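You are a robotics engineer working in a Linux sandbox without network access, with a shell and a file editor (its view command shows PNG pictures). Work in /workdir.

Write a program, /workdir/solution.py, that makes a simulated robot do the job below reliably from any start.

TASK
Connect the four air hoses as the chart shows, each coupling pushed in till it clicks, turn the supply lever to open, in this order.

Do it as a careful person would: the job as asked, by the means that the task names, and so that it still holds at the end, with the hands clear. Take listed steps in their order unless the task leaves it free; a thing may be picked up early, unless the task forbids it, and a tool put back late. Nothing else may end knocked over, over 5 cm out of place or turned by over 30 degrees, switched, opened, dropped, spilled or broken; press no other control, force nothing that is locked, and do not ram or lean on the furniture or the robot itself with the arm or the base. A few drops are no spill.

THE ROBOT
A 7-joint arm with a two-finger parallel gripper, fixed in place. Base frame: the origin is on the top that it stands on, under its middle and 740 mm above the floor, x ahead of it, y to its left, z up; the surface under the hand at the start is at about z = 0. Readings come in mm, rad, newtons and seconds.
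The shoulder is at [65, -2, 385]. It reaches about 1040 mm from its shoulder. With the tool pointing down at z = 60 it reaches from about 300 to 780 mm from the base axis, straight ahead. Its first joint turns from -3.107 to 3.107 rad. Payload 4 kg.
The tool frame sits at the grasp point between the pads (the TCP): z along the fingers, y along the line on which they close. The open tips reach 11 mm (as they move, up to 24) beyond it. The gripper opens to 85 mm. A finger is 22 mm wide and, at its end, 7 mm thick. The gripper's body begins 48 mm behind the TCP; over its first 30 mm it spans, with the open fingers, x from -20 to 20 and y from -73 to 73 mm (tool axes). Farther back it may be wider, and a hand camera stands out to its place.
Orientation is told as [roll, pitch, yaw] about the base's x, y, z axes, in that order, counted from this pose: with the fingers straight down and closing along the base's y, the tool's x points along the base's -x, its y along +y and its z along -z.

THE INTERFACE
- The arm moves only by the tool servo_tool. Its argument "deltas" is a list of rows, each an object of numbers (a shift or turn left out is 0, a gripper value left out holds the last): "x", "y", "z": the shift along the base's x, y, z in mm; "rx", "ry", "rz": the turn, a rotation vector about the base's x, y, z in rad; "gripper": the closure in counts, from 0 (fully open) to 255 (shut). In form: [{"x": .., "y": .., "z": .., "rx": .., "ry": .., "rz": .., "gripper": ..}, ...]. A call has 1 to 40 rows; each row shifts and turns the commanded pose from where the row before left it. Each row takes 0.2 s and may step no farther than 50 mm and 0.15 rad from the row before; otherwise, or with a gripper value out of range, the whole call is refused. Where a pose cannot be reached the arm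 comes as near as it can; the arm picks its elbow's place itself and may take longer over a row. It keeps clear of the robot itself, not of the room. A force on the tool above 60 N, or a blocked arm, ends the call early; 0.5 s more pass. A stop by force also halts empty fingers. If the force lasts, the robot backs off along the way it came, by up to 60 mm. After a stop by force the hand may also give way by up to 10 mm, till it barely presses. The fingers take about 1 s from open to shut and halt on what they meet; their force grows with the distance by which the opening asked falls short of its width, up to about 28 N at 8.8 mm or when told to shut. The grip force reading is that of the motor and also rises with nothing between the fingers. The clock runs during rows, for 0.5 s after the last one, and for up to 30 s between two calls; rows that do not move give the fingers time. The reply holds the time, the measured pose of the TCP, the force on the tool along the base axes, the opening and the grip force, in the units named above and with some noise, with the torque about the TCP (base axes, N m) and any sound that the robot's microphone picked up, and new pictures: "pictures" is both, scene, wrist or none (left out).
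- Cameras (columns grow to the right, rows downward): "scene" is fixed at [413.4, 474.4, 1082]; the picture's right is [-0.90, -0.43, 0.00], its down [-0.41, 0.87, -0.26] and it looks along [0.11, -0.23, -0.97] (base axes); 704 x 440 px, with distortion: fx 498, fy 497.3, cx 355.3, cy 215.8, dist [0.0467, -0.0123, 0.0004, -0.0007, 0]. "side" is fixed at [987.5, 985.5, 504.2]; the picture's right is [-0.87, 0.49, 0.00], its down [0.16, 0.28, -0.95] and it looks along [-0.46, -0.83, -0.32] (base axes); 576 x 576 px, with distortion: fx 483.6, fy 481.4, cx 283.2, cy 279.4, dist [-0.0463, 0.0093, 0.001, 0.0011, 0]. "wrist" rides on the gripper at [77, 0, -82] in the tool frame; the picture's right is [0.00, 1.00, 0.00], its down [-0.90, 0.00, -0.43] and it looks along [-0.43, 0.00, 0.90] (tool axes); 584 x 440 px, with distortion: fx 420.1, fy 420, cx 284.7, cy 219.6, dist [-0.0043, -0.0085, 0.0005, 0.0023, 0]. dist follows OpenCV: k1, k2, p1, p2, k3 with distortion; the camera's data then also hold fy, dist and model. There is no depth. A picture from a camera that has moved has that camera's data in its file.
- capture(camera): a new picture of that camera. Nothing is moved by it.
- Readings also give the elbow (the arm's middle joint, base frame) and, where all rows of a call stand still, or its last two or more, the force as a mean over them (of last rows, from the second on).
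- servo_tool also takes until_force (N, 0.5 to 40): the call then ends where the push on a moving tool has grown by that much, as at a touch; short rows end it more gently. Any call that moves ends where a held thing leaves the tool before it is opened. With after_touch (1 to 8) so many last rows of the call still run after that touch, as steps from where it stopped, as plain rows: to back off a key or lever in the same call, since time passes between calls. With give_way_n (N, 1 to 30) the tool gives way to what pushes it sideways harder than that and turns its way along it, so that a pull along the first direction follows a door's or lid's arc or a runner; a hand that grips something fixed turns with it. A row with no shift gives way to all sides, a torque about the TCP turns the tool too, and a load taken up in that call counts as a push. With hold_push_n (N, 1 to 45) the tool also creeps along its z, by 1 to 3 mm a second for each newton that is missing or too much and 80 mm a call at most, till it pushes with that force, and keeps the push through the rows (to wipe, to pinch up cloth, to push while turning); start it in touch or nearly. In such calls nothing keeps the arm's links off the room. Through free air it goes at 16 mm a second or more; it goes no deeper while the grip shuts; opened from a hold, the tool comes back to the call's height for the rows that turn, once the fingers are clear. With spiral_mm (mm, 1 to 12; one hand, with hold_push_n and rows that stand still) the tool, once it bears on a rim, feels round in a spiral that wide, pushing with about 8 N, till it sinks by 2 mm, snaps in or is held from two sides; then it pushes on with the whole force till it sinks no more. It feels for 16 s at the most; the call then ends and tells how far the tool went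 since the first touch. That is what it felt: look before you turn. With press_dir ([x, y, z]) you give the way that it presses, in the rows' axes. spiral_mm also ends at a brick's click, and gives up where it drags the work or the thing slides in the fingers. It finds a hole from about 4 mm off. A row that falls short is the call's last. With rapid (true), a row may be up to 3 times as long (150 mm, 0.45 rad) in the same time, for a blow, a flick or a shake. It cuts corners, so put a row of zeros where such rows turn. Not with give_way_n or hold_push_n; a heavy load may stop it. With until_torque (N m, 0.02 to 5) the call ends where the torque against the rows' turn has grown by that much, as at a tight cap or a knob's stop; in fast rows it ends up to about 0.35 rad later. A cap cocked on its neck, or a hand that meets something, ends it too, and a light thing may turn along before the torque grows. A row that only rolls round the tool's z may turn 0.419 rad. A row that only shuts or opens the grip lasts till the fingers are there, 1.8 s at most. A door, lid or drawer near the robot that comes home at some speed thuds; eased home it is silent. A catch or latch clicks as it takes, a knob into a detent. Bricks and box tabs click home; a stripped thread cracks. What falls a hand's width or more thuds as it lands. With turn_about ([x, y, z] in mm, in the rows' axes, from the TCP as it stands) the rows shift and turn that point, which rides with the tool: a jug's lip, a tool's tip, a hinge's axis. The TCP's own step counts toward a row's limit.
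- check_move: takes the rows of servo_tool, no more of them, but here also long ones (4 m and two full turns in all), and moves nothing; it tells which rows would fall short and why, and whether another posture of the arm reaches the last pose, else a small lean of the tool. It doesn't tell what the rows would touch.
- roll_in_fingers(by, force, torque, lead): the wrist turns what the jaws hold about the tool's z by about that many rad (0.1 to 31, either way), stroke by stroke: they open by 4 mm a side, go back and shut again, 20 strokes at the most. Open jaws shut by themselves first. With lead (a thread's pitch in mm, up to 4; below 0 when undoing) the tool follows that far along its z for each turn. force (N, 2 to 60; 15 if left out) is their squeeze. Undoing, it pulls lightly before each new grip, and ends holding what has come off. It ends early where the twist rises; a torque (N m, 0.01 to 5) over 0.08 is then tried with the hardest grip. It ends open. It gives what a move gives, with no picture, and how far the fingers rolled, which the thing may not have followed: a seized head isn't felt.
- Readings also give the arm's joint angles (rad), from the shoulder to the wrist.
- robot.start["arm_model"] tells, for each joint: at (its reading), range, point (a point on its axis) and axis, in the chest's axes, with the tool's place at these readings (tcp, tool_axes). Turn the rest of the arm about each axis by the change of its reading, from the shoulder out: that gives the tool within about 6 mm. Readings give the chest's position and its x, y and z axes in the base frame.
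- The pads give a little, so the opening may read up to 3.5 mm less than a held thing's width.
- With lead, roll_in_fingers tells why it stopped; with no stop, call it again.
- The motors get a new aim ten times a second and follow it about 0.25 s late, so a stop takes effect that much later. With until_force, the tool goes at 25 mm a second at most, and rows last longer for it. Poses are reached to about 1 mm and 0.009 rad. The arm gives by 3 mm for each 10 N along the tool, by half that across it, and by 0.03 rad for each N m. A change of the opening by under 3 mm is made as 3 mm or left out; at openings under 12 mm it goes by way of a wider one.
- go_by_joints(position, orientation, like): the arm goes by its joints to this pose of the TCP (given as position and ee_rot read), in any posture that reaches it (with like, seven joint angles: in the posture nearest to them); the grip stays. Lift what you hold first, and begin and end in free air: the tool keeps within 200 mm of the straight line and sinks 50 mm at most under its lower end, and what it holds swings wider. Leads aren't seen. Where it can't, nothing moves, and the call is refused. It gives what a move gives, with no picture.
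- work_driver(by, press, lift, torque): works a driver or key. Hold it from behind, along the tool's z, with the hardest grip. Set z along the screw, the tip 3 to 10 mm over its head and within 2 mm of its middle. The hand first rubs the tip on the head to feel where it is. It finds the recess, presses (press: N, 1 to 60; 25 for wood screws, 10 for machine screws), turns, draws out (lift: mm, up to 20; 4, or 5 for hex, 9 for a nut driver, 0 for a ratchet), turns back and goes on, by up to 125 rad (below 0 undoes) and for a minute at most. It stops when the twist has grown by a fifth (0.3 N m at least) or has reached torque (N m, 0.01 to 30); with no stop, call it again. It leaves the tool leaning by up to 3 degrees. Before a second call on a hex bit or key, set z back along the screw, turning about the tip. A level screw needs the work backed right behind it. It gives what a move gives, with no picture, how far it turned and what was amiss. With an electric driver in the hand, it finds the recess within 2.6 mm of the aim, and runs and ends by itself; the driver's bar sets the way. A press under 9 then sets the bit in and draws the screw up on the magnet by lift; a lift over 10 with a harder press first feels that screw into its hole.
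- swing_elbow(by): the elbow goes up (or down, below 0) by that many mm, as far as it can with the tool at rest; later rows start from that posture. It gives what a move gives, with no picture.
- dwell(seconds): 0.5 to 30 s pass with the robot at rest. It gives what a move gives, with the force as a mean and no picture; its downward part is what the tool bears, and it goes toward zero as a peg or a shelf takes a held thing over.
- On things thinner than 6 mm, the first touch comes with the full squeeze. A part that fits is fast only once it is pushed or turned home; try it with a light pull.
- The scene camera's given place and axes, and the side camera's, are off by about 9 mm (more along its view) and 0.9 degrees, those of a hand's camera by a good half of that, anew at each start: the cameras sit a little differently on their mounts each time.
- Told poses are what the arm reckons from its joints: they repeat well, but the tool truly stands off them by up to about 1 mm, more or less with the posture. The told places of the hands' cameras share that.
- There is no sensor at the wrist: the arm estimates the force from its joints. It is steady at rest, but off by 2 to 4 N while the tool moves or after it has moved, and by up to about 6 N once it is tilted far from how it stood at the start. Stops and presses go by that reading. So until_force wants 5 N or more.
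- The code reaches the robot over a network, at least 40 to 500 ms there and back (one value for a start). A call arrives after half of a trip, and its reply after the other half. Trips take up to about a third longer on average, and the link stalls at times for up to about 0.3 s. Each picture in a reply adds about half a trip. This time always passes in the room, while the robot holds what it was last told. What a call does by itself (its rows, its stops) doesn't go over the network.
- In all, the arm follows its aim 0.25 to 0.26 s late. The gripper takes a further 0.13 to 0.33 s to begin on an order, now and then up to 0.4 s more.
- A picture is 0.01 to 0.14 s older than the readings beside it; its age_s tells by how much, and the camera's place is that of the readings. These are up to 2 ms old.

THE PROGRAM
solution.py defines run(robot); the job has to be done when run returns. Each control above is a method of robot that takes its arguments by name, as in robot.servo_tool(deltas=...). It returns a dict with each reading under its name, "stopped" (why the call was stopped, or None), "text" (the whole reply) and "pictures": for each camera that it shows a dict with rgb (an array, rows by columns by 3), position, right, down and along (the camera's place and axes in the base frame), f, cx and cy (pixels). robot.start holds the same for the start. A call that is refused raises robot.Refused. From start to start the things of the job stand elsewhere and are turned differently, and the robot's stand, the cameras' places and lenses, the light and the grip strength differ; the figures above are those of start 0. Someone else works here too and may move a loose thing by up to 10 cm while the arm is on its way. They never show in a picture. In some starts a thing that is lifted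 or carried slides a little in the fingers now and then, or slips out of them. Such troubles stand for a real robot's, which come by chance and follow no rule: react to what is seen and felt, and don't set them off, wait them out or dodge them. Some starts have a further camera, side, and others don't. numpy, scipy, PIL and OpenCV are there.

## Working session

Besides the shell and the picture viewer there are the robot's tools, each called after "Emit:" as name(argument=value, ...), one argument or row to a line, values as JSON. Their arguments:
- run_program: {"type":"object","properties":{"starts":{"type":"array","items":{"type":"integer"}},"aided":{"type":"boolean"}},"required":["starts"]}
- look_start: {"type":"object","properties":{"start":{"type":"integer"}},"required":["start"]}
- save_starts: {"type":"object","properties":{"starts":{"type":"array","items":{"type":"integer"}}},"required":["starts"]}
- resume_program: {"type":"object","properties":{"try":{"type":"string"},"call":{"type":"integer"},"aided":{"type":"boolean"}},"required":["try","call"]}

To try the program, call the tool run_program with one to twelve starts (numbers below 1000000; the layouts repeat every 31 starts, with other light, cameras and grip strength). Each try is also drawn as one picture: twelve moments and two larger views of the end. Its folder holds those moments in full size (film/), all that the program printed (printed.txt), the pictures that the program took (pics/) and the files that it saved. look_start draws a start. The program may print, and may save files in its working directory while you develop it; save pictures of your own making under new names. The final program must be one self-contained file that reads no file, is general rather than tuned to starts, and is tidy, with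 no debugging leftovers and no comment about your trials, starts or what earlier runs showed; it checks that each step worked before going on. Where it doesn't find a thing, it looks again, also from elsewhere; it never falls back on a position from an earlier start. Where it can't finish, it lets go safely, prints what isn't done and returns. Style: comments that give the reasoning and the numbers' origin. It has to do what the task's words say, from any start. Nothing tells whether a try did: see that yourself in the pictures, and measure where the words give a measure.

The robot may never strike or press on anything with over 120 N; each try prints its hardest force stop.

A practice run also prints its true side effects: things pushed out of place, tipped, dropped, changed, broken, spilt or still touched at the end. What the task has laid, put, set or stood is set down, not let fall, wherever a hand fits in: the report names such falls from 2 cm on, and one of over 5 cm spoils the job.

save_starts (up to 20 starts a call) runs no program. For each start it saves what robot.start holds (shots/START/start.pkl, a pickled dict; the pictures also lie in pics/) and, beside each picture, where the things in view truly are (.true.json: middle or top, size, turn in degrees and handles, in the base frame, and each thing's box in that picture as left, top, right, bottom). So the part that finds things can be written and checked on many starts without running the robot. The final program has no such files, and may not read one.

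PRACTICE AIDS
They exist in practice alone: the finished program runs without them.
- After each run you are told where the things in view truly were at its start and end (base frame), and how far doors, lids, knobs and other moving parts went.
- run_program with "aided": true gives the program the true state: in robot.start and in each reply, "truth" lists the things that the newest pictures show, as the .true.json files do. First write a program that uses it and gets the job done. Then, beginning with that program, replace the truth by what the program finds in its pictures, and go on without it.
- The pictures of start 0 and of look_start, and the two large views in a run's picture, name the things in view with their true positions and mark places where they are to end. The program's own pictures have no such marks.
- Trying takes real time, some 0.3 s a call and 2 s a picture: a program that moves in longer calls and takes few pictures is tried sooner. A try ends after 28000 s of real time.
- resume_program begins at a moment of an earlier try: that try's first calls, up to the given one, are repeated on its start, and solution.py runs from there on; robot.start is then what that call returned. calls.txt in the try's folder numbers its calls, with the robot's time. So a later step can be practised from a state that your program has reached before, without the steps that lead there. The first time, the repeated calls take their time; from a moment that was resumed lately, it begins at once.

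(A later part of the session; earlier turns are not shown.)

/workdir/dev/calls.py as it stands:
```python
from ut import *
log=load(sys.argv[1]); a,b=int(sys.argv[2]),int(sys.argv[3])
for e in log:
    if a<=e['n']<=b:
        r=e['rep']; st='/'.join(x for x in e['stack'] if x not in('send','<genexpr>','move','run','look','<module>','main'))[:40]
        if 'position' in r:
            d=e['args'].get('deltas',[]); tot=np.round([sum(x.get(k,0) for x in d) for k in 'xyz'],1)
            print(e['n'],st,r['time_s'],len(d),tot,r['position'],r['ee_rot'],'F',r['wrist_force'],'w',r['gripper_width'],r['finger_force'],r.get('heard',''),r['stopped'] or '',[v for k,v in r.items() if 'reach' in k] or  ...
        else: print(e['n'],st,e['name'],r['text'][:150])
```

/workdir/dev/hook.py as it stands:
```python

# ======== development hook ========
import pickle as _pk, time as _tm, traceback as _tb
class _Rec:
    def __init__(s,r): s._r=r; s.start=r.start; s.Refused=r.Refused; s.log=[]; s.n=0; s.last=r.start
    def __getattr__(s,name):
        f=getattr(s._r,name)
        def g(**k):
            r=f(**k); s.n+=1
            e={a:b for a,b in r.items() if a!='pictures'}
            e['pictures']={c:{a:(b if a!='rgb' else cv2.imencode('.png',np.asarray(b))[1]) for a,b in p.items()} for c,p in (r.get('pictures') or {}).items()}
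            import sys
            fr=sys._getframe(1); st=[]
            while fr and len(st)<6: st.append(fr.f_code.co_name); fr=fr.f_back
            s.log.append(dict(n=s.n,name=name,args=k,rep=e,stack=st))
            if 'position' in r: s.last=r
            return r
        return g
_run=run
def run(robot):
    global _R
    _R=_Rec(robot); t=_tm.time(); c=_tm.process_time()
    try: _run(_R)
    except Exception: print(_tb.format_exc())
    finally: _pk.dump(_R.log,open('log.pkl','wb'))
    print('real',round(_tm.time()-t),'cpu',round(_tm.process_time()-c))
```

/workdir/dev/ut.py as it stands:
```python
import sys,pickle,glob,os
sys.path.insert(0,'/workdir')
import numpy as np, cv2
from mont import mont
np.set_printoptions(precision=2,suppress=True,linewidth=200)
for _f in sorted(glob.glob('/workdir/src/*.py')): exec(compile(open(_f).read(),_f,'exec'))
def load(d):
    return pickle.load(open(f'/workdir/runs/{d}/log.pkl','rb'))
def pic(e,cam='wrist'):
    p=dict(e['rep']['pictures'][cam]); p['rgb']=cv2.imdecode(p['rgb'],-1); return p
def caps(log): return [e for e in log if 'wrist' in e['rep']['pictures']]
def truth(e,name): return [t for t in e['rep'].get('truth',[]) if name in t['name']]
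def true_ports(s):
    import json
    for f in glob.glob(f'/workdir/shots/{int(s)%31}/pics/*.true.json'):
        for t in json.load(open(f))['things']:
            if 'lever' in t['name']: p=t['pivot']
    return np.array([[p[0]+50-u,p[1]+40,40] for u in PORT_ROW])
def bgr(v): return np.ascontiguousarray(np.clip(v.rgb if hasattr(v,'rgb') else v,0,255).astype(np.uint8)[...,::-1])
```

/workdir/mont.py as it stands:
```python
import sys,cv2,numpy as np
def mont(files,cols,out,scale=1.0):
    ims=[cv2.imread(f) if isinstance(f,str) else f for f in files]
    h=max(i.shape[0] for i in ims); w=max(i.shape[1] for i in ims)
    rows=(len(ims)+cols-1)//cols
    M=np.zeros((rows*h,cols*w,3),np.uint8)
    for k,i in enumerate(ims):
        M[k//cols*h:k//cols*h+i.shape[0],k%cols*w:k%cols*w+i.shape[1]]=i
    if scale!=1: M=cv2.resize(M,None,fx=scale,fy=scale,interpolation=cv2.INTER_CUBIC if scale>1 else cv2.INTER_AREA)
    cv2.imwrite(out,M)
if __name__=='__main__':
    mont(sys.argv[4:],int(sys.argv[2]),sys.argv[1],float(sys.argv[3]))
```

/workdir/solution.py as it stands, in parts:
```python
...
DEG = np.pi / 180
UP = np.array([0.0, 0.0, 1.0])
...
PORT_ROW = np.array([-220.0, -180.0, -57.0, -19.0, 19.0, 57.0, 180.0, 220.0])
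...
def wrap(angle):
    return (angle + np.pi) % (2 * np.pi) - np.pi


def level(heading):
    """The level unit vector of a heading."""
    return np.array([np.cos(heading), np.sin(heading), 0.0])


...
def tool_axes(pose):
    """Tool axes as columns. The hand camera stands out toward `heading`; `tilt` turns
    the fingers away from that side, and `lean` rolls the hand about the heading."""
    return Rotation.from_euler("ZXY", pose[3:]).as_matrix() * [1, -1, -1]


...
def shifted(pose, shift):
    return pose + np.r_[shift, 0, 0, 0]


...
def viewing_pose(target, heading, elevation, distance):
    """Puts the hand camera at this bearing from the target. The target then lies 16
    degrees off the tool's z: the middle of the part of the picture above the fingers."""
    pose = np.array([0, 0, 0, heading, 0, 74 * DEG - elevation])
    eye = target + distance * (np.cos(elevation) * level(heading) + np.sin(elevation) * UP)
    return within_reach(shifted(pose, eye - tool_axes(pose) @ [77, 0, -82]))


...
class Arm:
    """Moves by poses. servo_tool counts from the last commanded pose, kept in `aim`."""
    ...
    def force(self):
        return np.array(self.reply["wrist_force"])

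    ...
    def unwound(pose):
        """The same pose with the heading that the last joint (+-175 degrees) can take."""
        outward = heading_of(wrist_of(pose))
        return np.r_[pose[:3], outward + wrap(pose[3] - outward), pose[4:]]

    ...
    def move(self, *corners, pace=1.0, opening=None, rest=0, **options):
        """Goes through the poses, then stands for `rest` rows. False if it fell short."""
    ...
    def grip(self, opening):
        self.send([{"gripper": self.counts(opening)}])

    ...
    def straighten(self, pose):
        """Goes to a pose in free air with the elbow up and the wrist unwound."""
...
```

View /workdir/v/a.png

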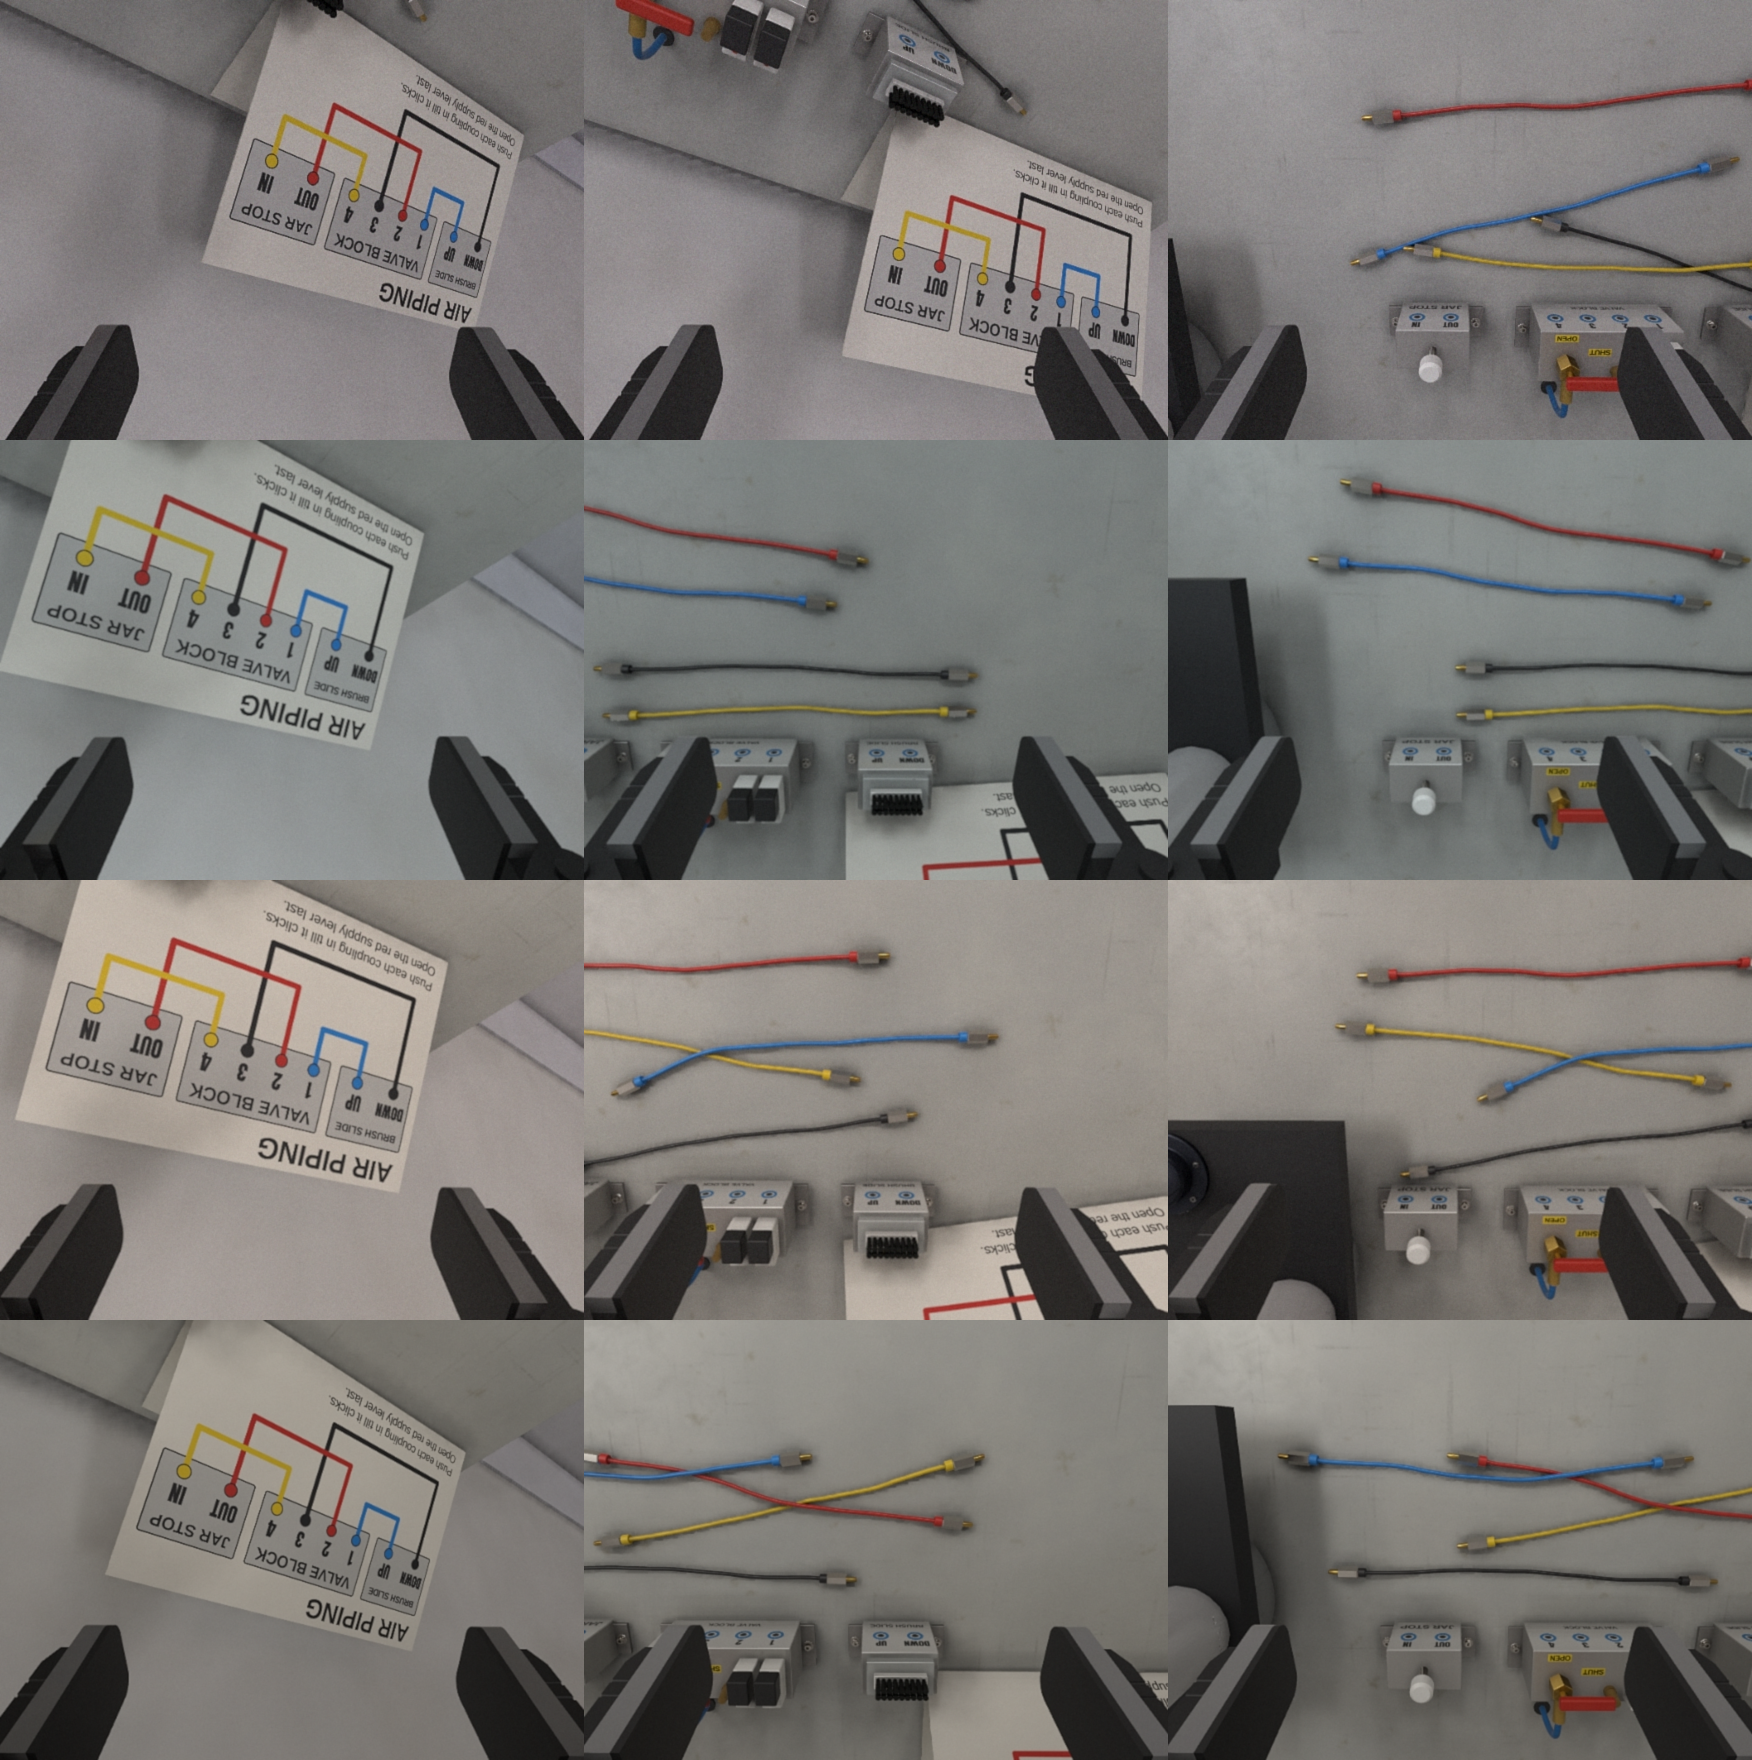

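View /workdir/start0/pics/000_scene.png

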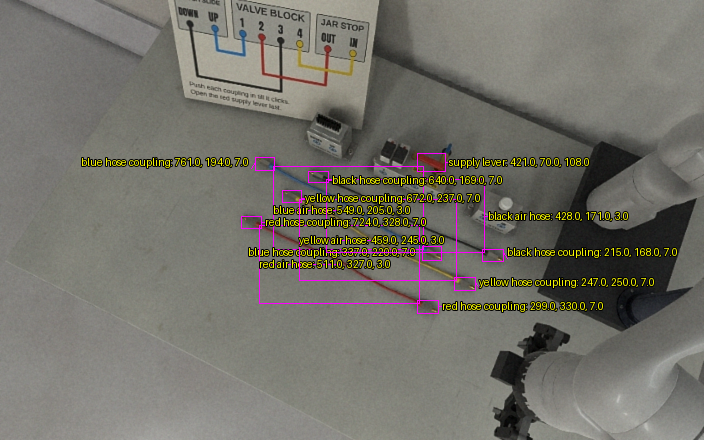

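```bash
cd /workdir/dev && python calls.py 011_start4 1 62 | cut -c1-190 | grep -v capture
```

```text
1 straighten/_run_code/_run_module_as_main 8.4 0 [0 0 0] [449.7, 270.0, 299.8] [-0.005, -0.002, -3.138] F [-1.9, 0.8, 0.6] w 85.1 0.1    
2 straighten/_run_code 9.2 1 [0. 0. 0.] [449.7, 270.1, 299.9] [-0.005, -0.002, -3.138] F [-1.8, 0.8, 0.5] w 85.1 0.1    
3  11.8 10 [ 201.3 -163.5 -252.4] [651.3, 106.5, 47.5] [0.007, 0.523, 3.105] F [-1.6, 0.9, 0.7] w 24.8 0.0    
4  13.2 4 [  0.   0. -20.] [651.6, 106.3, 27.2] [0.005, 0.524, 3.105] F [-1.5, 1.2, 2.1] w 24.5 0.0    
5 grip/_run_code 14.6 1 [0 0 0] [651.6, 106.3, 27.2] [0.005, 0.524, 3.105] F [-1.5, 1.2, 2.2] w 14.8 37.0    
6  19.9 24 [-80.6  62.3 452.5] [571.4, 169.3, 480.1] [0.004, 0.529, 1.567] F [-0.5, 0.8, -2.3] w 14.8 36.9    
9  22.3 9 [-89.2 109.7   0. ] [515.2, 244.0, 481.8] [-0.012, 0.518, 1.562] F [-0.5, 0.9, -0.6] w 14.8 36.8   ['row 6 (row 6: joint 6 at its end (1 is at the shoulder); short by 7.0 mm and 0.
13  28.6 26 [ 196.8 -131.3 -385.8] [712.3, 112.8, 95.1] [0.0, 0.522, 1.574] F [-1.0, 0.0, -1.5] w 14.8 36.9    
15 plug 30.2 4 [  4.3 -16.1 -35. ] [716.7, 97.9, 61.1] [-0.002, 0.52, 1.574] F [-1.3, 4.2, 0.5] w 14.8 36.3    
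16 plug 32.1 7 [  3.7 -22.6   0. ] [719.8, 84.3, 61.4] [0.0, 0.505, 1.579] F [-2.8, 14.5, -1.4] w 12.8 37.4    
17 plug 33.3 3 [ 0. -5.  0.] [719.8, 83.3, 61.5] [0.0, 0.499, 1.583] F [-3.1, 19.0, -1.7] w 12.8 36.5    
18 plug 34.5 3 [ 0. -5.  0.] [719.6, 81.1, 61.5] [-0.002, 0.499, 1.581] F [-3.5, 21.5, -0.8] w 12.8 37.1    
19 plug 35.7 3 [ 0. -5.  0.] [719.6, 81.0, 61.7] [-0.004, 0.494, 1.581] F [-4.3, 26.6, -0.6] w 12.8 36.9    
20 plug 36.9 3 [ 0. -5.  0.] [719.5, 80.8, 61.9] [-0.005, 0.483, 1.581] F [-2.9, 29.4, -0.2] w 12.8 36.3    
21 plug 38.1 3 [ 0. -5.  0.] [719.7, 80.6, 62.2] [-0.007, 0.471, 1.578] F [-1.9, 30.6, 1.5] w 12.8 37.0    
22 plug 39.8 3 [ 0. -5.  0.] [719.8, 80.5, 62.4] [-0.009, 0.461, 1.573] F [-0.4, 4.4, -1.9] w 12.8 36.8  stopped in row 3: the arm was blocked (hand on something outside); the commanded pose
23 plug 40.9 3 [ 0. -5.  0.] [719.7, 80.4, 62.6] [-0.011, 0.456, 1.576] F [0.4, 8.8, -1.7] w 12.8 36.7    
24 plug 42.1 3 [ 0. -5.  0.] [719.7, 80.3, 62.7] [-0.011, 0.45, 1.578] F [-1.4, 12.9, -1.3] w 12.8 36.6    
25 plug 43.1 2 [-0.1  9.8  0.3] [719.9, 81.7, 60.8] [0.0, 0.517, 1.578] F [2.8, 3.8, -4.5] w 12.8 37.2    
26 grip/plug 44.7 1 [0 0 0] [720.0, 81.4, 60.8] [0.002, 0.515, 1.576] F [-0.4, 0.9, -0.8] w 24.8 0.1    
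27 plug 45.7 2 [-1.3 14.5 90. ] [718.1, 95.5, 153.1] [0.002, 0.522, 1.577] F [-0.3, 0.4, -0.9] w 24.8 0.1    
28  48.7 12 [-173.5  325.2  150.6] [544.5, 419.7, 302.6] [0.0, 0.192, -3.138] F [-0.1, 0.6, -0.1] w 24.8 0.0    
31  51.5 10 [ -16.   -10.2 -255.7] [528.8, 409.7, 47.2] [0.002, -0.386, 2.498] F [-1.0, -0.1, 0.3] w 24.8 0.0    
32  52.9 4 [  0.   0. -20.] [528.0, 409.4, 27.2] [0.002, -0.384, 2.498] F [1.2, -0.5, 1.6] w 24.8 0.0    
33 grip/_run_code 54.4 1 [0 0 0] [528.1, 409.4, 27.4] [0.002, -0.384, 2.498] F [1.2, -0.4, 2.0] w 14.8 37.6    
34  59.9 25 [ -47.9 -286.1   68.5] [479.6, 124.4, 96.7] [-0.002, -0.384, -1.573] F [-1.3, 0.9, 0.6] w 15.1 36.4    
36 plug 61.5 4 [  0. -28. -35.] [479.9, 96.1, 61.6] [-0.002, -0.384, -1.563] F [-0.9, 1.0, -0.6] w 15.1 36.9    
37 plug 63.6 8 [  0. -24.   0.] [480.6, 87.0, 62.4] [0.003, -0.354, -1.557] F [-1.3, 21.1, -0.9] w 14.8 37.6    
38 plug 64.8 3 [ 0. -5.  0.] [480.4, 81.4, 62.5] [0.004, -0.356, -1.555] F [-2.0, 20.1, -0.6] w 14.8 36.8    
39 plug 66.0 3 [ 0. -5.  0.] [480.3, 78.7, 62.3] [0.003, -0.354, -1.557] F [-2.5, 23.3, 0.6] w 14.8 37.3    
40 plug 67.2 3 [ 0. -5.  0.] [480.3, 78.5, 62.5] [0.002, -0.346, -1.555] F [-4.6, 30.5, 0.4] w 14.8 36.9    
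41 plug 68.4 3 [ 0. -5.  0.] [480.3, 78.4, 62.6] [0.002, -0.341, -1.555] F [-5.5, 35.6, 2.1] w 14.8 37.1    
42 plug 69.5 3 [ 0. -5.  0.] [480.3, 78.2, 62.8] [0.003, -0.332, -1.553] F [-6.2, 41.2, 2.3] w 14.8 36.8    
43 plug 70.7 3 [ 0. -5.  0.] [480.2, 78.0, 62.9] [0.004, -0.321, -1.551] F [-10.5, 46.2, 4.6] w 14.8 36.6    
44 plug 71.9 3 [ 0. -5.  0.] [480.2, 77.8, 63.1] [0.003, -0.312, -1.552] F [-13.3, 49.9, 6.3] w 14.8 37.1    
45 plug 73.6 3 [ 0. -5.  0.] [480.2, 77.8, 63.1] [0.003, -0.305, -1.555] F [-0.4, 2.7, -0.3] w 14.8 36.1  stopped in row 3: the arm was blocked (hand on something outside); the commanded pos
46 plug 74.6 2 [0. 0. 0.] [480.5, 80.0, 62.5] [0.002, -0.375, -1.562] F [0.5, 4.1, -2.4] w 14.8 36.8    
47 grip/plug 76.2 1 [0 0 0] [480.4, 79.9, 62.4] [0.002, -0.377, -1.562] F [-0.5, 0.5, 0.9] w 24.5 0.0    
48 plug 77.2 2 [ 0. 15. 90.] [480.3, 92.9, 153.3] [0.002, -0.382, -1.56] F [-0.2, 0.2, -1.3] w 24.5 0.1    
49  80.3 9 [-180.2  277.2  196.9] [301.1, 369.3, 350.5] [0.002, 0.0, -2.353] F [-1.1, 1.1, 0.0] w 24.5 0.0    
52  84.0 10 [ 141.7 -178.8 -302.4] [441.6, 192.1, 48.8] [0.0, -0.382, -3.115] F [-0.7, -2.0, 0.1] w 24.5 0.2    
53  85.3 4 [  0.   0. -20.] [442.0, 192.0, 28.5] [0.0, -0.382, -3.117] F [0.3, -1.5, 1.8] w 24.5 0.0    
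54 grip/_run_code 87.5 1 [0 0 0] [442.0, 191.6, 28.7] [-0.002, -0.382, -3.115] F [0.3, -0.7, 4.1] w 14.8 37.0    
55  92.3 21 [  0.   28.8 452.4] [441.7, 220.1, 480.7] [0.0, -0.382, -1.565] F [-0.4, 1.1, -0.9] w 14.8 36.6    
58  95.0 8 [30.3 90.   0. ] [471.8, 310.4, 480.5] [0.002, -0.384, -1.567] F [0.4, -0.9, -0.5] w 14.8 37.0    
62  100.8 24 [ 208.  -196.3 -383.9] [680.4, 113.6, 97.1] [0.002, -0.382, -1.568] F [-1.2, 0.2, -0.9] w 14.8 36.6    
```

```bash
cd /workdir && cat > dev/e8.py <<'E'
def run(robot):
    np.set_printoptions(precision=1,suppress=True,linewidth=200)
    a=Arm(robot)
    def T(r,n): return [t for t in r['truth'] if t['name']==n]
    def tr(cam,tag=''):
        r=robot.capture(camera=cam); c=T(r,col+' hose coupling'); p=a.pose
        c.sort(key=lambda t:np.linalg.norm(t['centre']-p[:3]))
        print(tag,[((t['centre']-p[:3])@tool_axes(p) if i==0 and tag else t['centre'],t.get('yaw'),t['tilt']) for i,t in enumerate(c)],a.width); return c
    L=np.array(T(robot.start,'supply lever')[0]['pivot'])
    P=np.array([[L[0]+50-u,L[1]+40,40] for u in PORT_ROW])
    def pose(c,psi,side):
        return np.r_[c-26*level(psi)+UP*18.7,psi+(side<0)*np.pi,0,0]
    def plug(p):
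        a.move(shifted(p,[0,30,0]),rest=2,pace=.5); tr('wrist','pre')
        a.move(shifted(p,[0,15,0]),pace=.08,rest=2); print('in',a.pose[:3]-p[:3],a.force)
        for i in range(10):
            a.move(shifted(a.aim,[0,-4,0]),pace=.06,rest=2)
            print('  ',a.pose[:3]-p[:3],a.force,a.width,a.reply.get('heard'))
            if 'heard' in a.reply or a.force[1]>32: break
        a.move(np.r_[a.pose[:3],p[3:]],pace=.3); tr('wrist','home'); a.grip(24); a.move(shifted(a.aim,[0,15,90]))
    a.straighten(np.array([450,L[1]+250,300,0,0,0.]))
    for col,p1,p2 in (('black',0,4),('blue',1,2)):
        cs=T(robot.start,col+' hose coupling') if col=='black' else tr('scene')
        c=min(cs,key=lambda t:abs(t['centre'][0]-520))
        psi=wrap(2*(c['yaw']+90)*DEG)/2; far=c['centre'][0]>T(robot.start,col+' air hose')[0]['centre'][0]
        side=1 if far else -1
        g=a.unwound(pose(np.r_[c['centre'][:2],6.5],psi+(not far)*np.pi,side))
        a.move(shifted(g,[0,0,120]),shifted(g,[0,0,20]),opening=24); a.move(g,pace=.2,rest=1); a.grip(0); tr('wrist','got')
        e=a.unwound(pose(P[p1],-90*DEG,side))
        F=P[p1]*[1,1,0]+[-260,300,0]
        top=np.r_[g[0],max(g[1],L[1]+200),440,e[3:]]
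        a.move(shifted(g,[0,0,50]),top,pace=.6); tr('side','top')
        over=np.r_[F[:2],440,e[3:]]
        a.move(over,pace=.5); tr('side','over')
        st=shifted(e,[0,50,35]); lo=shifted(over,[0,0,-80]); a.move(lo,pace=.4); tr('side','lo')
        arc=[np.r_[lo[:2]+(st-lo)[:2]*np.sin(t),st[2]+(lo[2]-st[2])*np.cos(t),e[3:]] for t in np.linspace(0,np.pi/2,6)]
        a.move(*arc,pace=.6); tr('side','laid'); print('F',F)
        plug(e)
        a.move(a.unwound(viewing_pose(F,0,85*DEG,400))); c=max(tr('wrist'),key=lambda t:t['centre'][1]); tr('side')
        psi=90*DEG+wrap(2*c['yaw']*DEG)/2
        g=a.unwound(pose(np.r_[c['centre'][:2],6.5],psi,-1))
        a.move(shifted(g,[0,0,120]),shifted(g,[0,0,20]),opening=24); a.move(g,pace=.2,rest=1); a.grip(0); tr('wrist','got')
        e=a.unwound(pose(P[p2],-90*DEG,-1))
        a.move(shifted(g,[0,0,65]),shifted(e,[0,60,35]),pace=.7)
        plug(e)
        a.move(np.array([300,L[1]+350,350,45*DEG,0,0.])); tr('side')
    tr('scene')
E
cat src/*.py dev/e8.py dev/hook.py > solution.py
```

```text
(no output)
```

Emit:
run_program(
  starts=[4],
  aided=true,
)

```text
start 4: the program ran to its end; ended at 161 s after 104 calls; force stops 0; side effects: none; picture: runs/012_start4/film.png
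truly, at the start (base frame, mm): blue air hose middle [608.0, 137.0, 4.0]; blue hose coupling middle [819.0, 163.0, 7.0], turned -83.0 degrees; blue hose coupling middle [397.0, 111.0, 7.0], turned -85.0 degrees; black air hose middle [455.0, 117.0, 3.0]; black hose coupling middle [667.0, 106.0, 7.0], turned -92.0 degrees; black hose coupling middle [242.0, 123.0, 7.0], turned -92.0 degrees; red air hose middle [553.0, 271.0, 3.0]; red hose coupling middle [765.0, 250.0, 7.0], turned -96.0 degrees; red hose coupling middle [342.0, 296.0, 7.0], turned -96.0 degrees; yellow air hose middle [402.0, 205.0, 3.0]; yellow hose coupling middle [612.0, 172.0, 7.0], turned -98.0 degrees; yellow hose coupling middle [192.0, 234.0, 7.0], turned -98.0 degrees; supply lever middle [471.0, 20.0, 108.0], turned to 0.0 degrees (shut 0.0, open 90.0)
truly, at the end (base frame, mm): blue air hose middle [726.0, 273.0, 12.0]; blue hose coupling middle [852.0, 432.0, 7.0], turned -57.0 degrees; blue hose coupling middle [680.0, 75.0, 39.0], turned 2.0 degrees; black air hose middle [599.0, 164.0, 19.0]; black hose coupling middle [720.0, 69.0, 40.0], turned -180.0 degrees; black hose coupling middle [481.0, 70.0, 40.0], turned 3.0 degrees; red air hose middle [553.0, 272.0, 3.0]; red hose coupling middle [765.0, 250.0, 7.0], turned -97.0 degrees; red hose coupling middle [342.0, 296.0, 7.0], turned -96.0 degrees; yellow air hose middle [403.0, 200.0, 3.0]; yellow hose coupling middle [614.0, 174.0, 7.0], turned -97.0 degrees; yellow hose coupling middle [194.0, 234.0, 7.0], turned -104.0 degrees; supply lever middle [471.0, 20.0, 108.0], turned to 0.0 degrees (shut 0.0, open 90.0)
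truly, parts that move: supply lever turns from 0 (shut) to 90 (open) degrees: 0 at the start, 0 to 0 on the way, 0 at the end
  0.2]
   [ 0.7 16.4 -1.2] [-2.2 11.7  1.3] 11.5 None
   [ 0.6 15.3 -1.1] [-1.5 16.   1. ] 11.5 None
   [ 0.7 10.4 -1.3] [-2.3 15.6  0.7] 11.5 snap
home [(array([-27.1,  -0.6,  16.7]), 2.0, 92), ([720.0, 69.0, 40.0], -180.0, 90)] 11.5
 [([481.0, 70.0, 40.0], 3.0, 91), ([720.0, 69.0, 40.0], -180.0, 90)] 24.8
 [([431.0, 191.0, 8.0], -81.0, 85), ([845.0, 158.0, 7.0], -111.0, 90)] 24.8
got [(array([-27.6,   1.1,  14.1]), -84.0, 87), ([846.0, 158.0, 7.0], -111.0, 90)] 11.2
top [(array([-28.8,   0.3,  15.1]), -3.0, 87), ([391.0, 293.0, 58.0], -60.0, 9)] 11.2
over [(array([-28.5,  -0.2,  14.5]), -3.0, 87), ([516.0, 432.0, 65.0], -85.0, 15)] 11.2
lo [(array([-28.3,   0.5,  14.3]), -3.0, 87), ([377.0, 453.0, 18.0], -72.0, 44)] 11.2
laid [(array([-28.3,   0.5,  14.2]), -3.0, 87), ([852.0, 430.0, 7.0], -67.0, 90)] 11.2
F [420. 360.   0.]
pre [(array([-28.1,  -0. ,  14.3]), -3.0, 87), ([852.0, 430.0, 7.0], -67.0, 90)] 11.2
in [ 0.1 17.8 -2.7] [-2.1  7.7  0.4]
   [-0.1 17.7 -2.4] [-0.9 11.6  0. ] 11.2 None
   [-0.3 17.3 -2.2] [-1.3 16.  -0.2] 11.2 None
   [-0.2 17.2 -2.2] [-1.1 19.4 -0.3] 11.2 None
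   [-0.4 13.9 -1.8] [-1.4 20.5  0.4] 10.8 None
   [-0.5 13.5 -1.7] [-1.9 24.   0.4] 10.8 None
   [-0.6 13.1 -1.6] [-1.1 27.9  0. ] 10.8 None
   [-0.8 12.9 -1.5] [-0.5 31.  -0.5] 10.8 None
   [-1.  12.6 -1.3] [ 0.2 34.9 -0.9] 10.8 None
home [(array([-24.3,   0.1,  14.7]), -3.0, 87), ([851.0, 432.0, 7.0], -58.0, 90)] 10.8
 [([680.0, 75.0, 39.0], 2.0, 92), ([852.0, 432.0, 7.0], -57.0, 90)] 24.8
 [([680.0, 75.0, 39.0], 2.0, 92), ([852.0, 432.0, 7.0], -57.0, 90)] 24.8
got [(array([-198.5,  -10.1,   16.7]), -57.0, 90), ([680.0, 75.0, 39.0], 2.0, 92)] 0.0
pre [(array([-38.8, 123.8,  18.9]), 2.0, 92), ([852.0, 432.0, 7.0], -57.0, 90)] 0.0
in [-0.1 13.4 -2. ] [-0.5  2.3 -0.2]
   [-0.4  9.2 -1.9] [-0.2  2.7  0.5] 0.0 None
   [-0.5  5.8 -2.3] [-0.6  2.6  0.7] 0.0 None
   [-0.4  1.4 -2.4] [-1.3  1.9  1.1] 0.0 None
   [-0.3 -2.7 -2.3] [-1.5  2.4  1.5] 0.0 None
   [ 0.  -6.5 -2.3] [-1.7  2.5  0.7] 0.0 None
   [ -0.3 -11.   -2.1] [-1.8  2.1 -0.3] 0.0 None
   [  0.  -14.3  -2.4] [-1.4  1.5  1. ] 0.0 None
   [ -0.6 -14.9  -2.2] [-0.5  7.2  1.1] 0.0 None
   [ -0.6 -14.9  -2.2] [-0.6 11.3  1.1] 0.0 None
   [ -0.6 -14.9  -2.2] [-0.2 16.5  1.1] 0.0 None
home [(array([  4.4, 123.5,  17.3]), 2.0, 92), ([852.0, 432.0, 7.0], -57.0, 90)] 0.0
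 [([680.0, 75.0, 39.0], 2.0, 92), ([852.0, 432.0, 7.0], -57.0, 90)] 24.8
 [([680.0, 75.0, 39.0], 2.0, 92), ([852.0, 432.0, 7.0], -57.0, 90)] 24.8
real 241 cpu 1
```

```bash
cd /workdir && head -32 runs/012_start4/printed.txt; cat > dev/sh.py <<'E'
from ut import *
# sh.py RUN cols n n n ... : montage of the pictures of these calls
log=load(sys.argv[1]); ims=[]
for e in log:
    if str(e['n']) in sys.argv[4:]:
        for c in e['rep']['pictures']:
            im=bgr(pic(e,c)['rgb']); cv2.putText(im,str(e['n']),(5,20),0,.7,(0,255,255),2); ims.append(im)
mont(ims,int(sys.argv[2]),'/workdir/v/a.png',float(sys.argv[3]))
E
cd dev; python - <<'E'
from ut import *
print([(e['n'],list(e['rep']['pictures'])[0][0:2]) for e in load('012_start4') if e['rep']['pictures']])
E
```

```text
got [(array([25.7, -0.1, 18.7]), -92.0, 90), ([242.0, 123.0, 7.0], -92.0, 90)] 11.5
top [(array([26.4, -0.1, 18.8]), 180.0, 90), ([663.0, 329.0, 56.0], 117.0, 11)] 11.5
over [(array([25.2,  0.1, 18.8]), 180.0, 90), ([396.0, 401.0, 50.0], 131.0, 11)] 11.5
lo [(array([25.6, -0.9, 18.7]), 180.0, 90), ([473.0, 472.0, 19.0], 125.0, 39)] 11.5
laid [(array([26.3, -0. , 18.8]), 180.0, 90), ([495.0, 427.0, 7.0], -130.0, 90)] 11.5
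F [460. 360.   0.]
pre [(array([26.2, -0.1, 19.3]), 180.0, 90), ([495.0, 427.0, 7.0], -129.0, 90)] 11.5
in [ 0. 19.  0.] [ 0.3  6.7 -1.2]
   [-0.3 18.   0.3] [ 0.3  9.7 -1.7] 11.5 None
   [ 0.  14.8  0.2] [-0.8 11.6 -0.6] 11.5 None
   [ 0.  14.2  0.5] [-1.8 15.1 -0.4] 11.5 None
   [-0.1 13.5  0.6] [-2.  17.9 -0.9] 11.5 None
   [-0.2 12.6  1. ] [-1.6 20.4 -0.9] 11.5 None
   [-0.2  7.8  0.4] [-0.4 18.7 -0.5] 11.5 snap
home [(array([25.1, -0.1, 18.5]), -180.0, 90), ([506.0, 419.0, 7.0], -137.0, 90)] 11.5
 [([506.0, 419.0, 7.0], -137.0, 90), ([720.0, 69.0, 40.0], -180.0, 90)] 24.8
 [([506.0, 419.0, 7.0], -137.0, 90), ([720.0, 69.0, 40.0], -180.0, 90)] 24.8
got [(array([-27.5,   0.4,  17.3]), -137.0, 90), ([720.0, 69.0, 40.0], -180.0, 90)] 11.5
pre [(array([-27.3,   0. ,  18. ]), -1.0, 90), ([720.0, 69.0, 40.0], -180.0, 90)] 11.5
in [ 0.7 17.4 -1.2] [-0.6  6.6  0.2]
   [ 0.7 16.4 -1.2] [-2.2 11.7  1.3] 11.5 None
   [ 0.6 15.3 -1.1] [-1.5 16.   1. ] 11.5 None
   [ 0.7 10.4 -1.3] [-2.3 15.6  0.7] 11.5 snap
home [(array([-27.1,  -0.6,  16.7]), 2.0, 92), ([720.0, 69.0, 40.0], -180.0, 90)] 11.5
 [([481.0, 70.0, 40.0], 3.0, 91), ([720.0, 69.0, 40.0], -180.0, 90)] 24.8
 [([431.0, 191.0, 8.0], -81.0, 85), ([845.0, 158.0, 7.0], -111.0, 90)] 24.8
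got [(array([-27.6,   1.1,  14.1]), -84.0, 87), ([846.0, 158.0, 7.0], -111.0, 90)] 11.2
top [(array([-28.8,   0.3,  15.1]), -3.0, 87), ([391.0, 293.0, 58.0], -60.0, 9)] 11.2
over [(array([-28.5,  -0.2,  14.5]), -3.0, 87), ([516.0, 432.0, 65.0], -85.0, 15)] 11.2
lo [(array([-28.3,   0.5,  14.3]), -3.0, 87), ([377.0, 453.0, 18.0], -72.0, 44)] 11.2
laid [(array([-28.3,   0.5,  14.2]), -3.0, 87), ([852.0, 430.0, 7.0], -67.0, 90)] 11.2
F [420. 360.   0.]
[(6, 'wr'), (8, 'si'), (10, 'si'), (12, 'si'), (14, 'si'), (16, 'wr'), (25, 'wr'), (29, 'wr'), (30, 'si'), (34, 'wr'), (37, 'wr'), (43, 'wr'), (47, 'si'), (48, 'sc'), (52, 'wr'), (54, 'si'), (56, 'si'), (58, 'si'), (60, 'si'), (62, 'wr'), (73, 'wr'), (77, 'wr'), (78, 'si'), (82, 'wr'), (86, 'wr'), (99, 'wr'), (103, 'si'), (104, 'sc')]
```

```bash
cd /workdir/dev; python sh.py 012_start4 3 1 6 16 25 37 43 47 52 58 60
```

```text
(no output)
```

View /workdir/v/a.png

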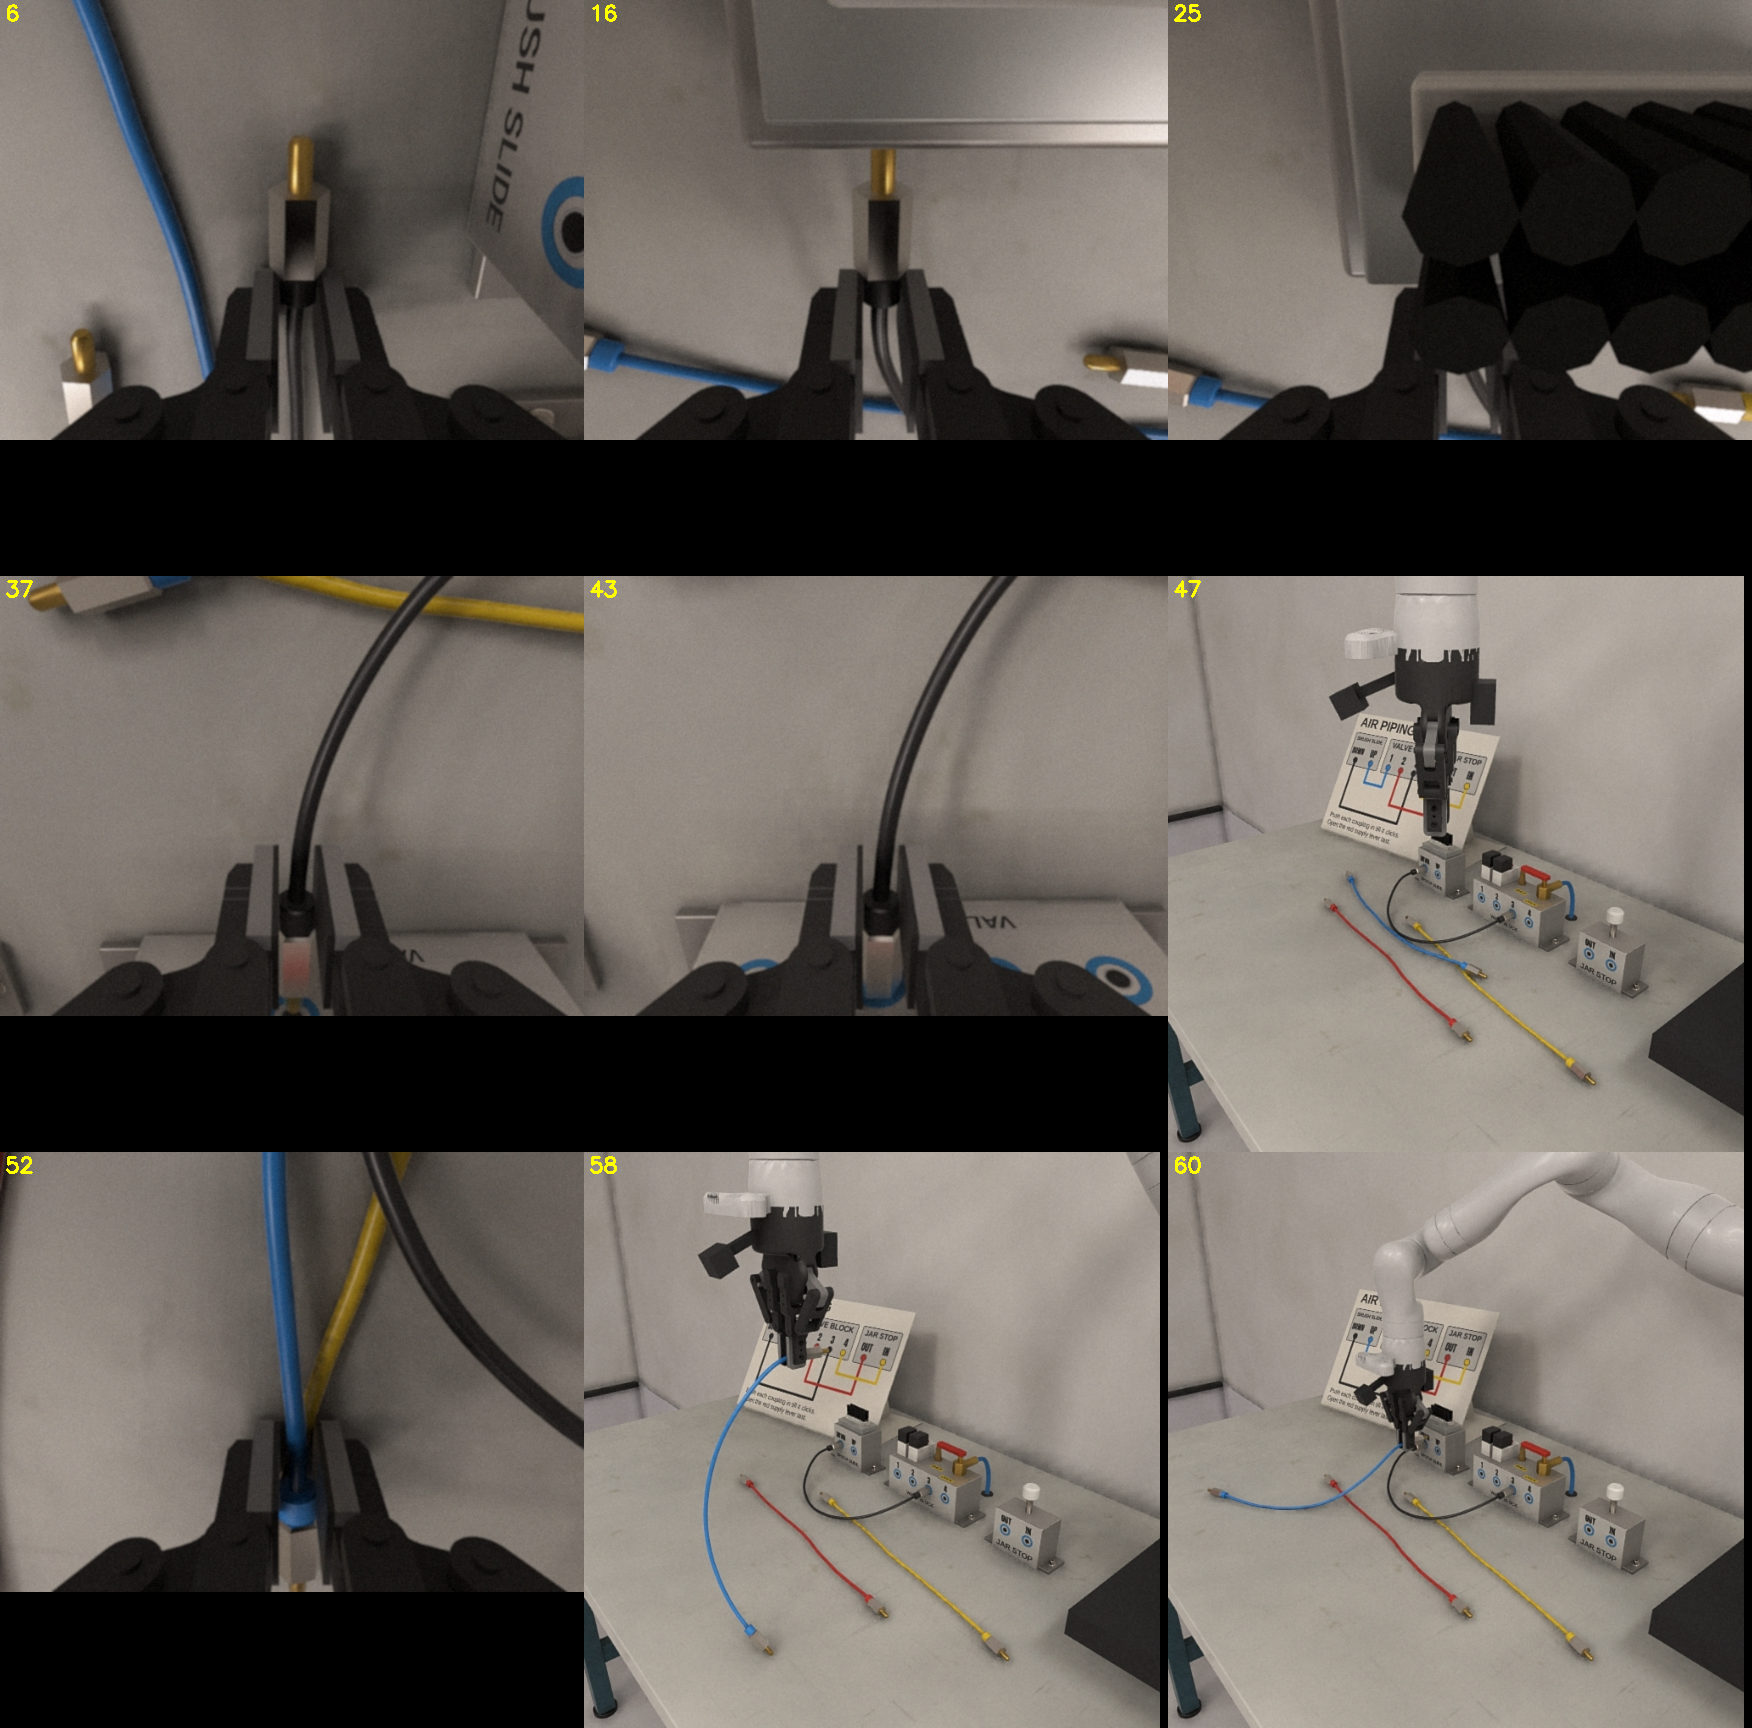

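```bash
cd /workdir && grep -n "" runs/012_start4/calls.txt | sed -n 54,62p | cut -c1-150; cat > dev/e9.py <<'E'
def run(robot):
    np.set_printoptions(precision=0,suppress=True,linewidth=200)
    a=Arm(robot); col='blue'
    def T(r,n): return [t for t in r['truth'] if t['name']==n]
    def tr(cam,tag=''):
        r=robot.capture(camera=cam); c=T(r,col+' hose coupling'); p=a.pose
        c.sort(key=lambda t:np.linalg.norm(t['centre']-p[:3]))
        print(tag,p[:3],[(t['centre'],t.get('yaw'),t['tilt']) for t in c[1:]],T(r,col+' air hose')[0]['centre']); return c
    lo=a.aim; st=np.r_[680,136,94,lo[3:]]
    for t in np.linspace(0,np.pi/2,12):
        a.move(np.r_[lo[:2]+(st-lo)[:2]*np.sin(t),st[2]+(lo[2]-st[2])*np.cos(t),lo[3:]],pace=.6); tr('side')
E
cat src/*.py dev/e9.py dev/hook.py > solution.py
```

```text
54:54 84.5 s capture
55:55 86.7 s servo_tool
56:56 86.7 s capture
57:57 88.5 s servo_tool
58:58 88.6 s capture
59:59 93.3 s servo_tool
60:60 93.3 s capture
61:61 94.8 s servo_tool
62:62 94.8 s capture
```

Emit:
resume_program(
  try="012_start4",
  call=57,
  aided=true,
)

```text
start 4: the program ran to its end; ended at 104 s after 24 calls; force stops 0; side effects: hose blue b is still touched; picture: runs/013_start4/film.png
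truly, at the start (base frame, mm): blue air hose middle [608.0, 137.0, 4.0]; blue hose coupling middle [819.0, 163.0, 7.0], turned -83.0 degrees; blue hose coupling middle [397.0, 111.0, 7.0], turned -85.0 degrees; black air hose middle [455.0, 117.0, 3.0]; black hose coupling middle [667.0, 106.0, 7.0], turned -92.0 degrees; black hose coupling middle [242.0, 123.0, 7.0], turned -92.0 degrees; red air hose middle [553.0, 271.0, 3.0]; red hose coupling middle [765.0, 250.0, 7.0], turned -96.0 degrees; red hose coupling middle [342.0, 296.0, 7.0], turned -96.0 degrees; yellow air hose middle [402.0, 205.0, 3.0]; yellow hose coupling middle [612.0, 172.0, 7.0], turned -98.0 degrees; yellow hose coupling middle [192.0, 234.0, 7.0], turned -98.0 degrees; supply lever middle [471.0, 20.0, 108.0], turned to 0.0 degrees (shut 0.0, open 90.0)
truly, at the end (base frame, mm): blue air hose middle [728.0, 290.0, 28.0]; blue hose coupling middle [874.0, 420.0, 7.0], turned -68.0 degrees; blue hose coupling middle [680.0, 108.0, 81.0], turned -3.0 degrees; black air hose middle [599.0, 164.0, 19.0]; black hose coupling middle [720.0, 69.0, 40.0], turned -180.0 degrees; black hose coupling middle [481.0, 70.0, 40.0], turned 3.0 degrees; red air hose middle [553.0, 272.0, 3.0]; red hose coupling middle [765.0, 250.0, 7.0], turned -97.0 degrees; red hose coupling middle [342.0, 296.0, 7.0], turned -96.0 degrees; yellow air hose middle [403.0, 200.0, 3.0]; yellow hose coupling middle [614.0, 174.0, 7.0], turned -97.0 degrees; yellow hose coupling middle [194.0, 234.0, 7.0], turned -104.0 degrees; supply lever middle [471.0, 20.0, 108.0], turned to 0.0 degrees (shut 0.0, open 90.0); piping chart middle [945.0, -70.0, 133.0], turned -169.0 degrees
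truly, parts that move: supply lever turns from 0 (shut) to 90 (open) degrees: 0 at the start, 0 to 0 on the way, 0 at the end
 [422. 359. 358.] [([377.0, 453.0, 18.0], -72.0, 44)] [427.0, 446.0, 204.0]
 [458. 327. 355.] [([380.0, 445.0, 16.0], -73.0, 48)] [453.0, 412.0, 197.0]
 [494. 296. 348.] [([385.0, 434.0, 14.0], -89.0, 56)] [471.0, 374.0, 185.0]
 [528. 267. 335.] [([568.0, 488.0, 14.0], -79.0, 56)] [550.0, 367.0, 179.0]
 [561. 239. 317.] [([715.0, 394.0, 14.0], -86.0, 57)] [601.0, 337.0, 170.0]
 [590. 214. 293.] [([785.0, 406.0, 14.0], -78.0, 56)] [663.0, 312.0, 157.0]
 [618. 191. 268.] [([835.0, 388.0, 13.0], -84.0, 59)] [696.0, 298.0, 142.0]
 [639. 171. 237.] [([845.0, 402.0, 10.0], -77.0, 72)] [710.0, 289.0, 117.0]
 [657. 156. 204.] [([867.0, 416.0, 9.0], -77.0, 74)] [731.0, 286.0, 98.0]
 [670. 146. 169.] [([863.0, 412.0, 7.0], -54.0, 90)] [727.0, 279.0, 63.0]
 [677. 139. 132.] [([868.0, 414.0, 7.0], -63.0, 90)] [725.0, 283.0, 44.0]
 [680. 136.  96.] [([874.0, 420.0, 7.0], -68.0, 90)] [728.0, 290.0, 28.0]
real 39 cpu 0
```

```bash
cd /workdir/dev; python sh.py 013_start4 4 0.75 2 6 8 10 12 14 18 24
```

```text
(no output)
```

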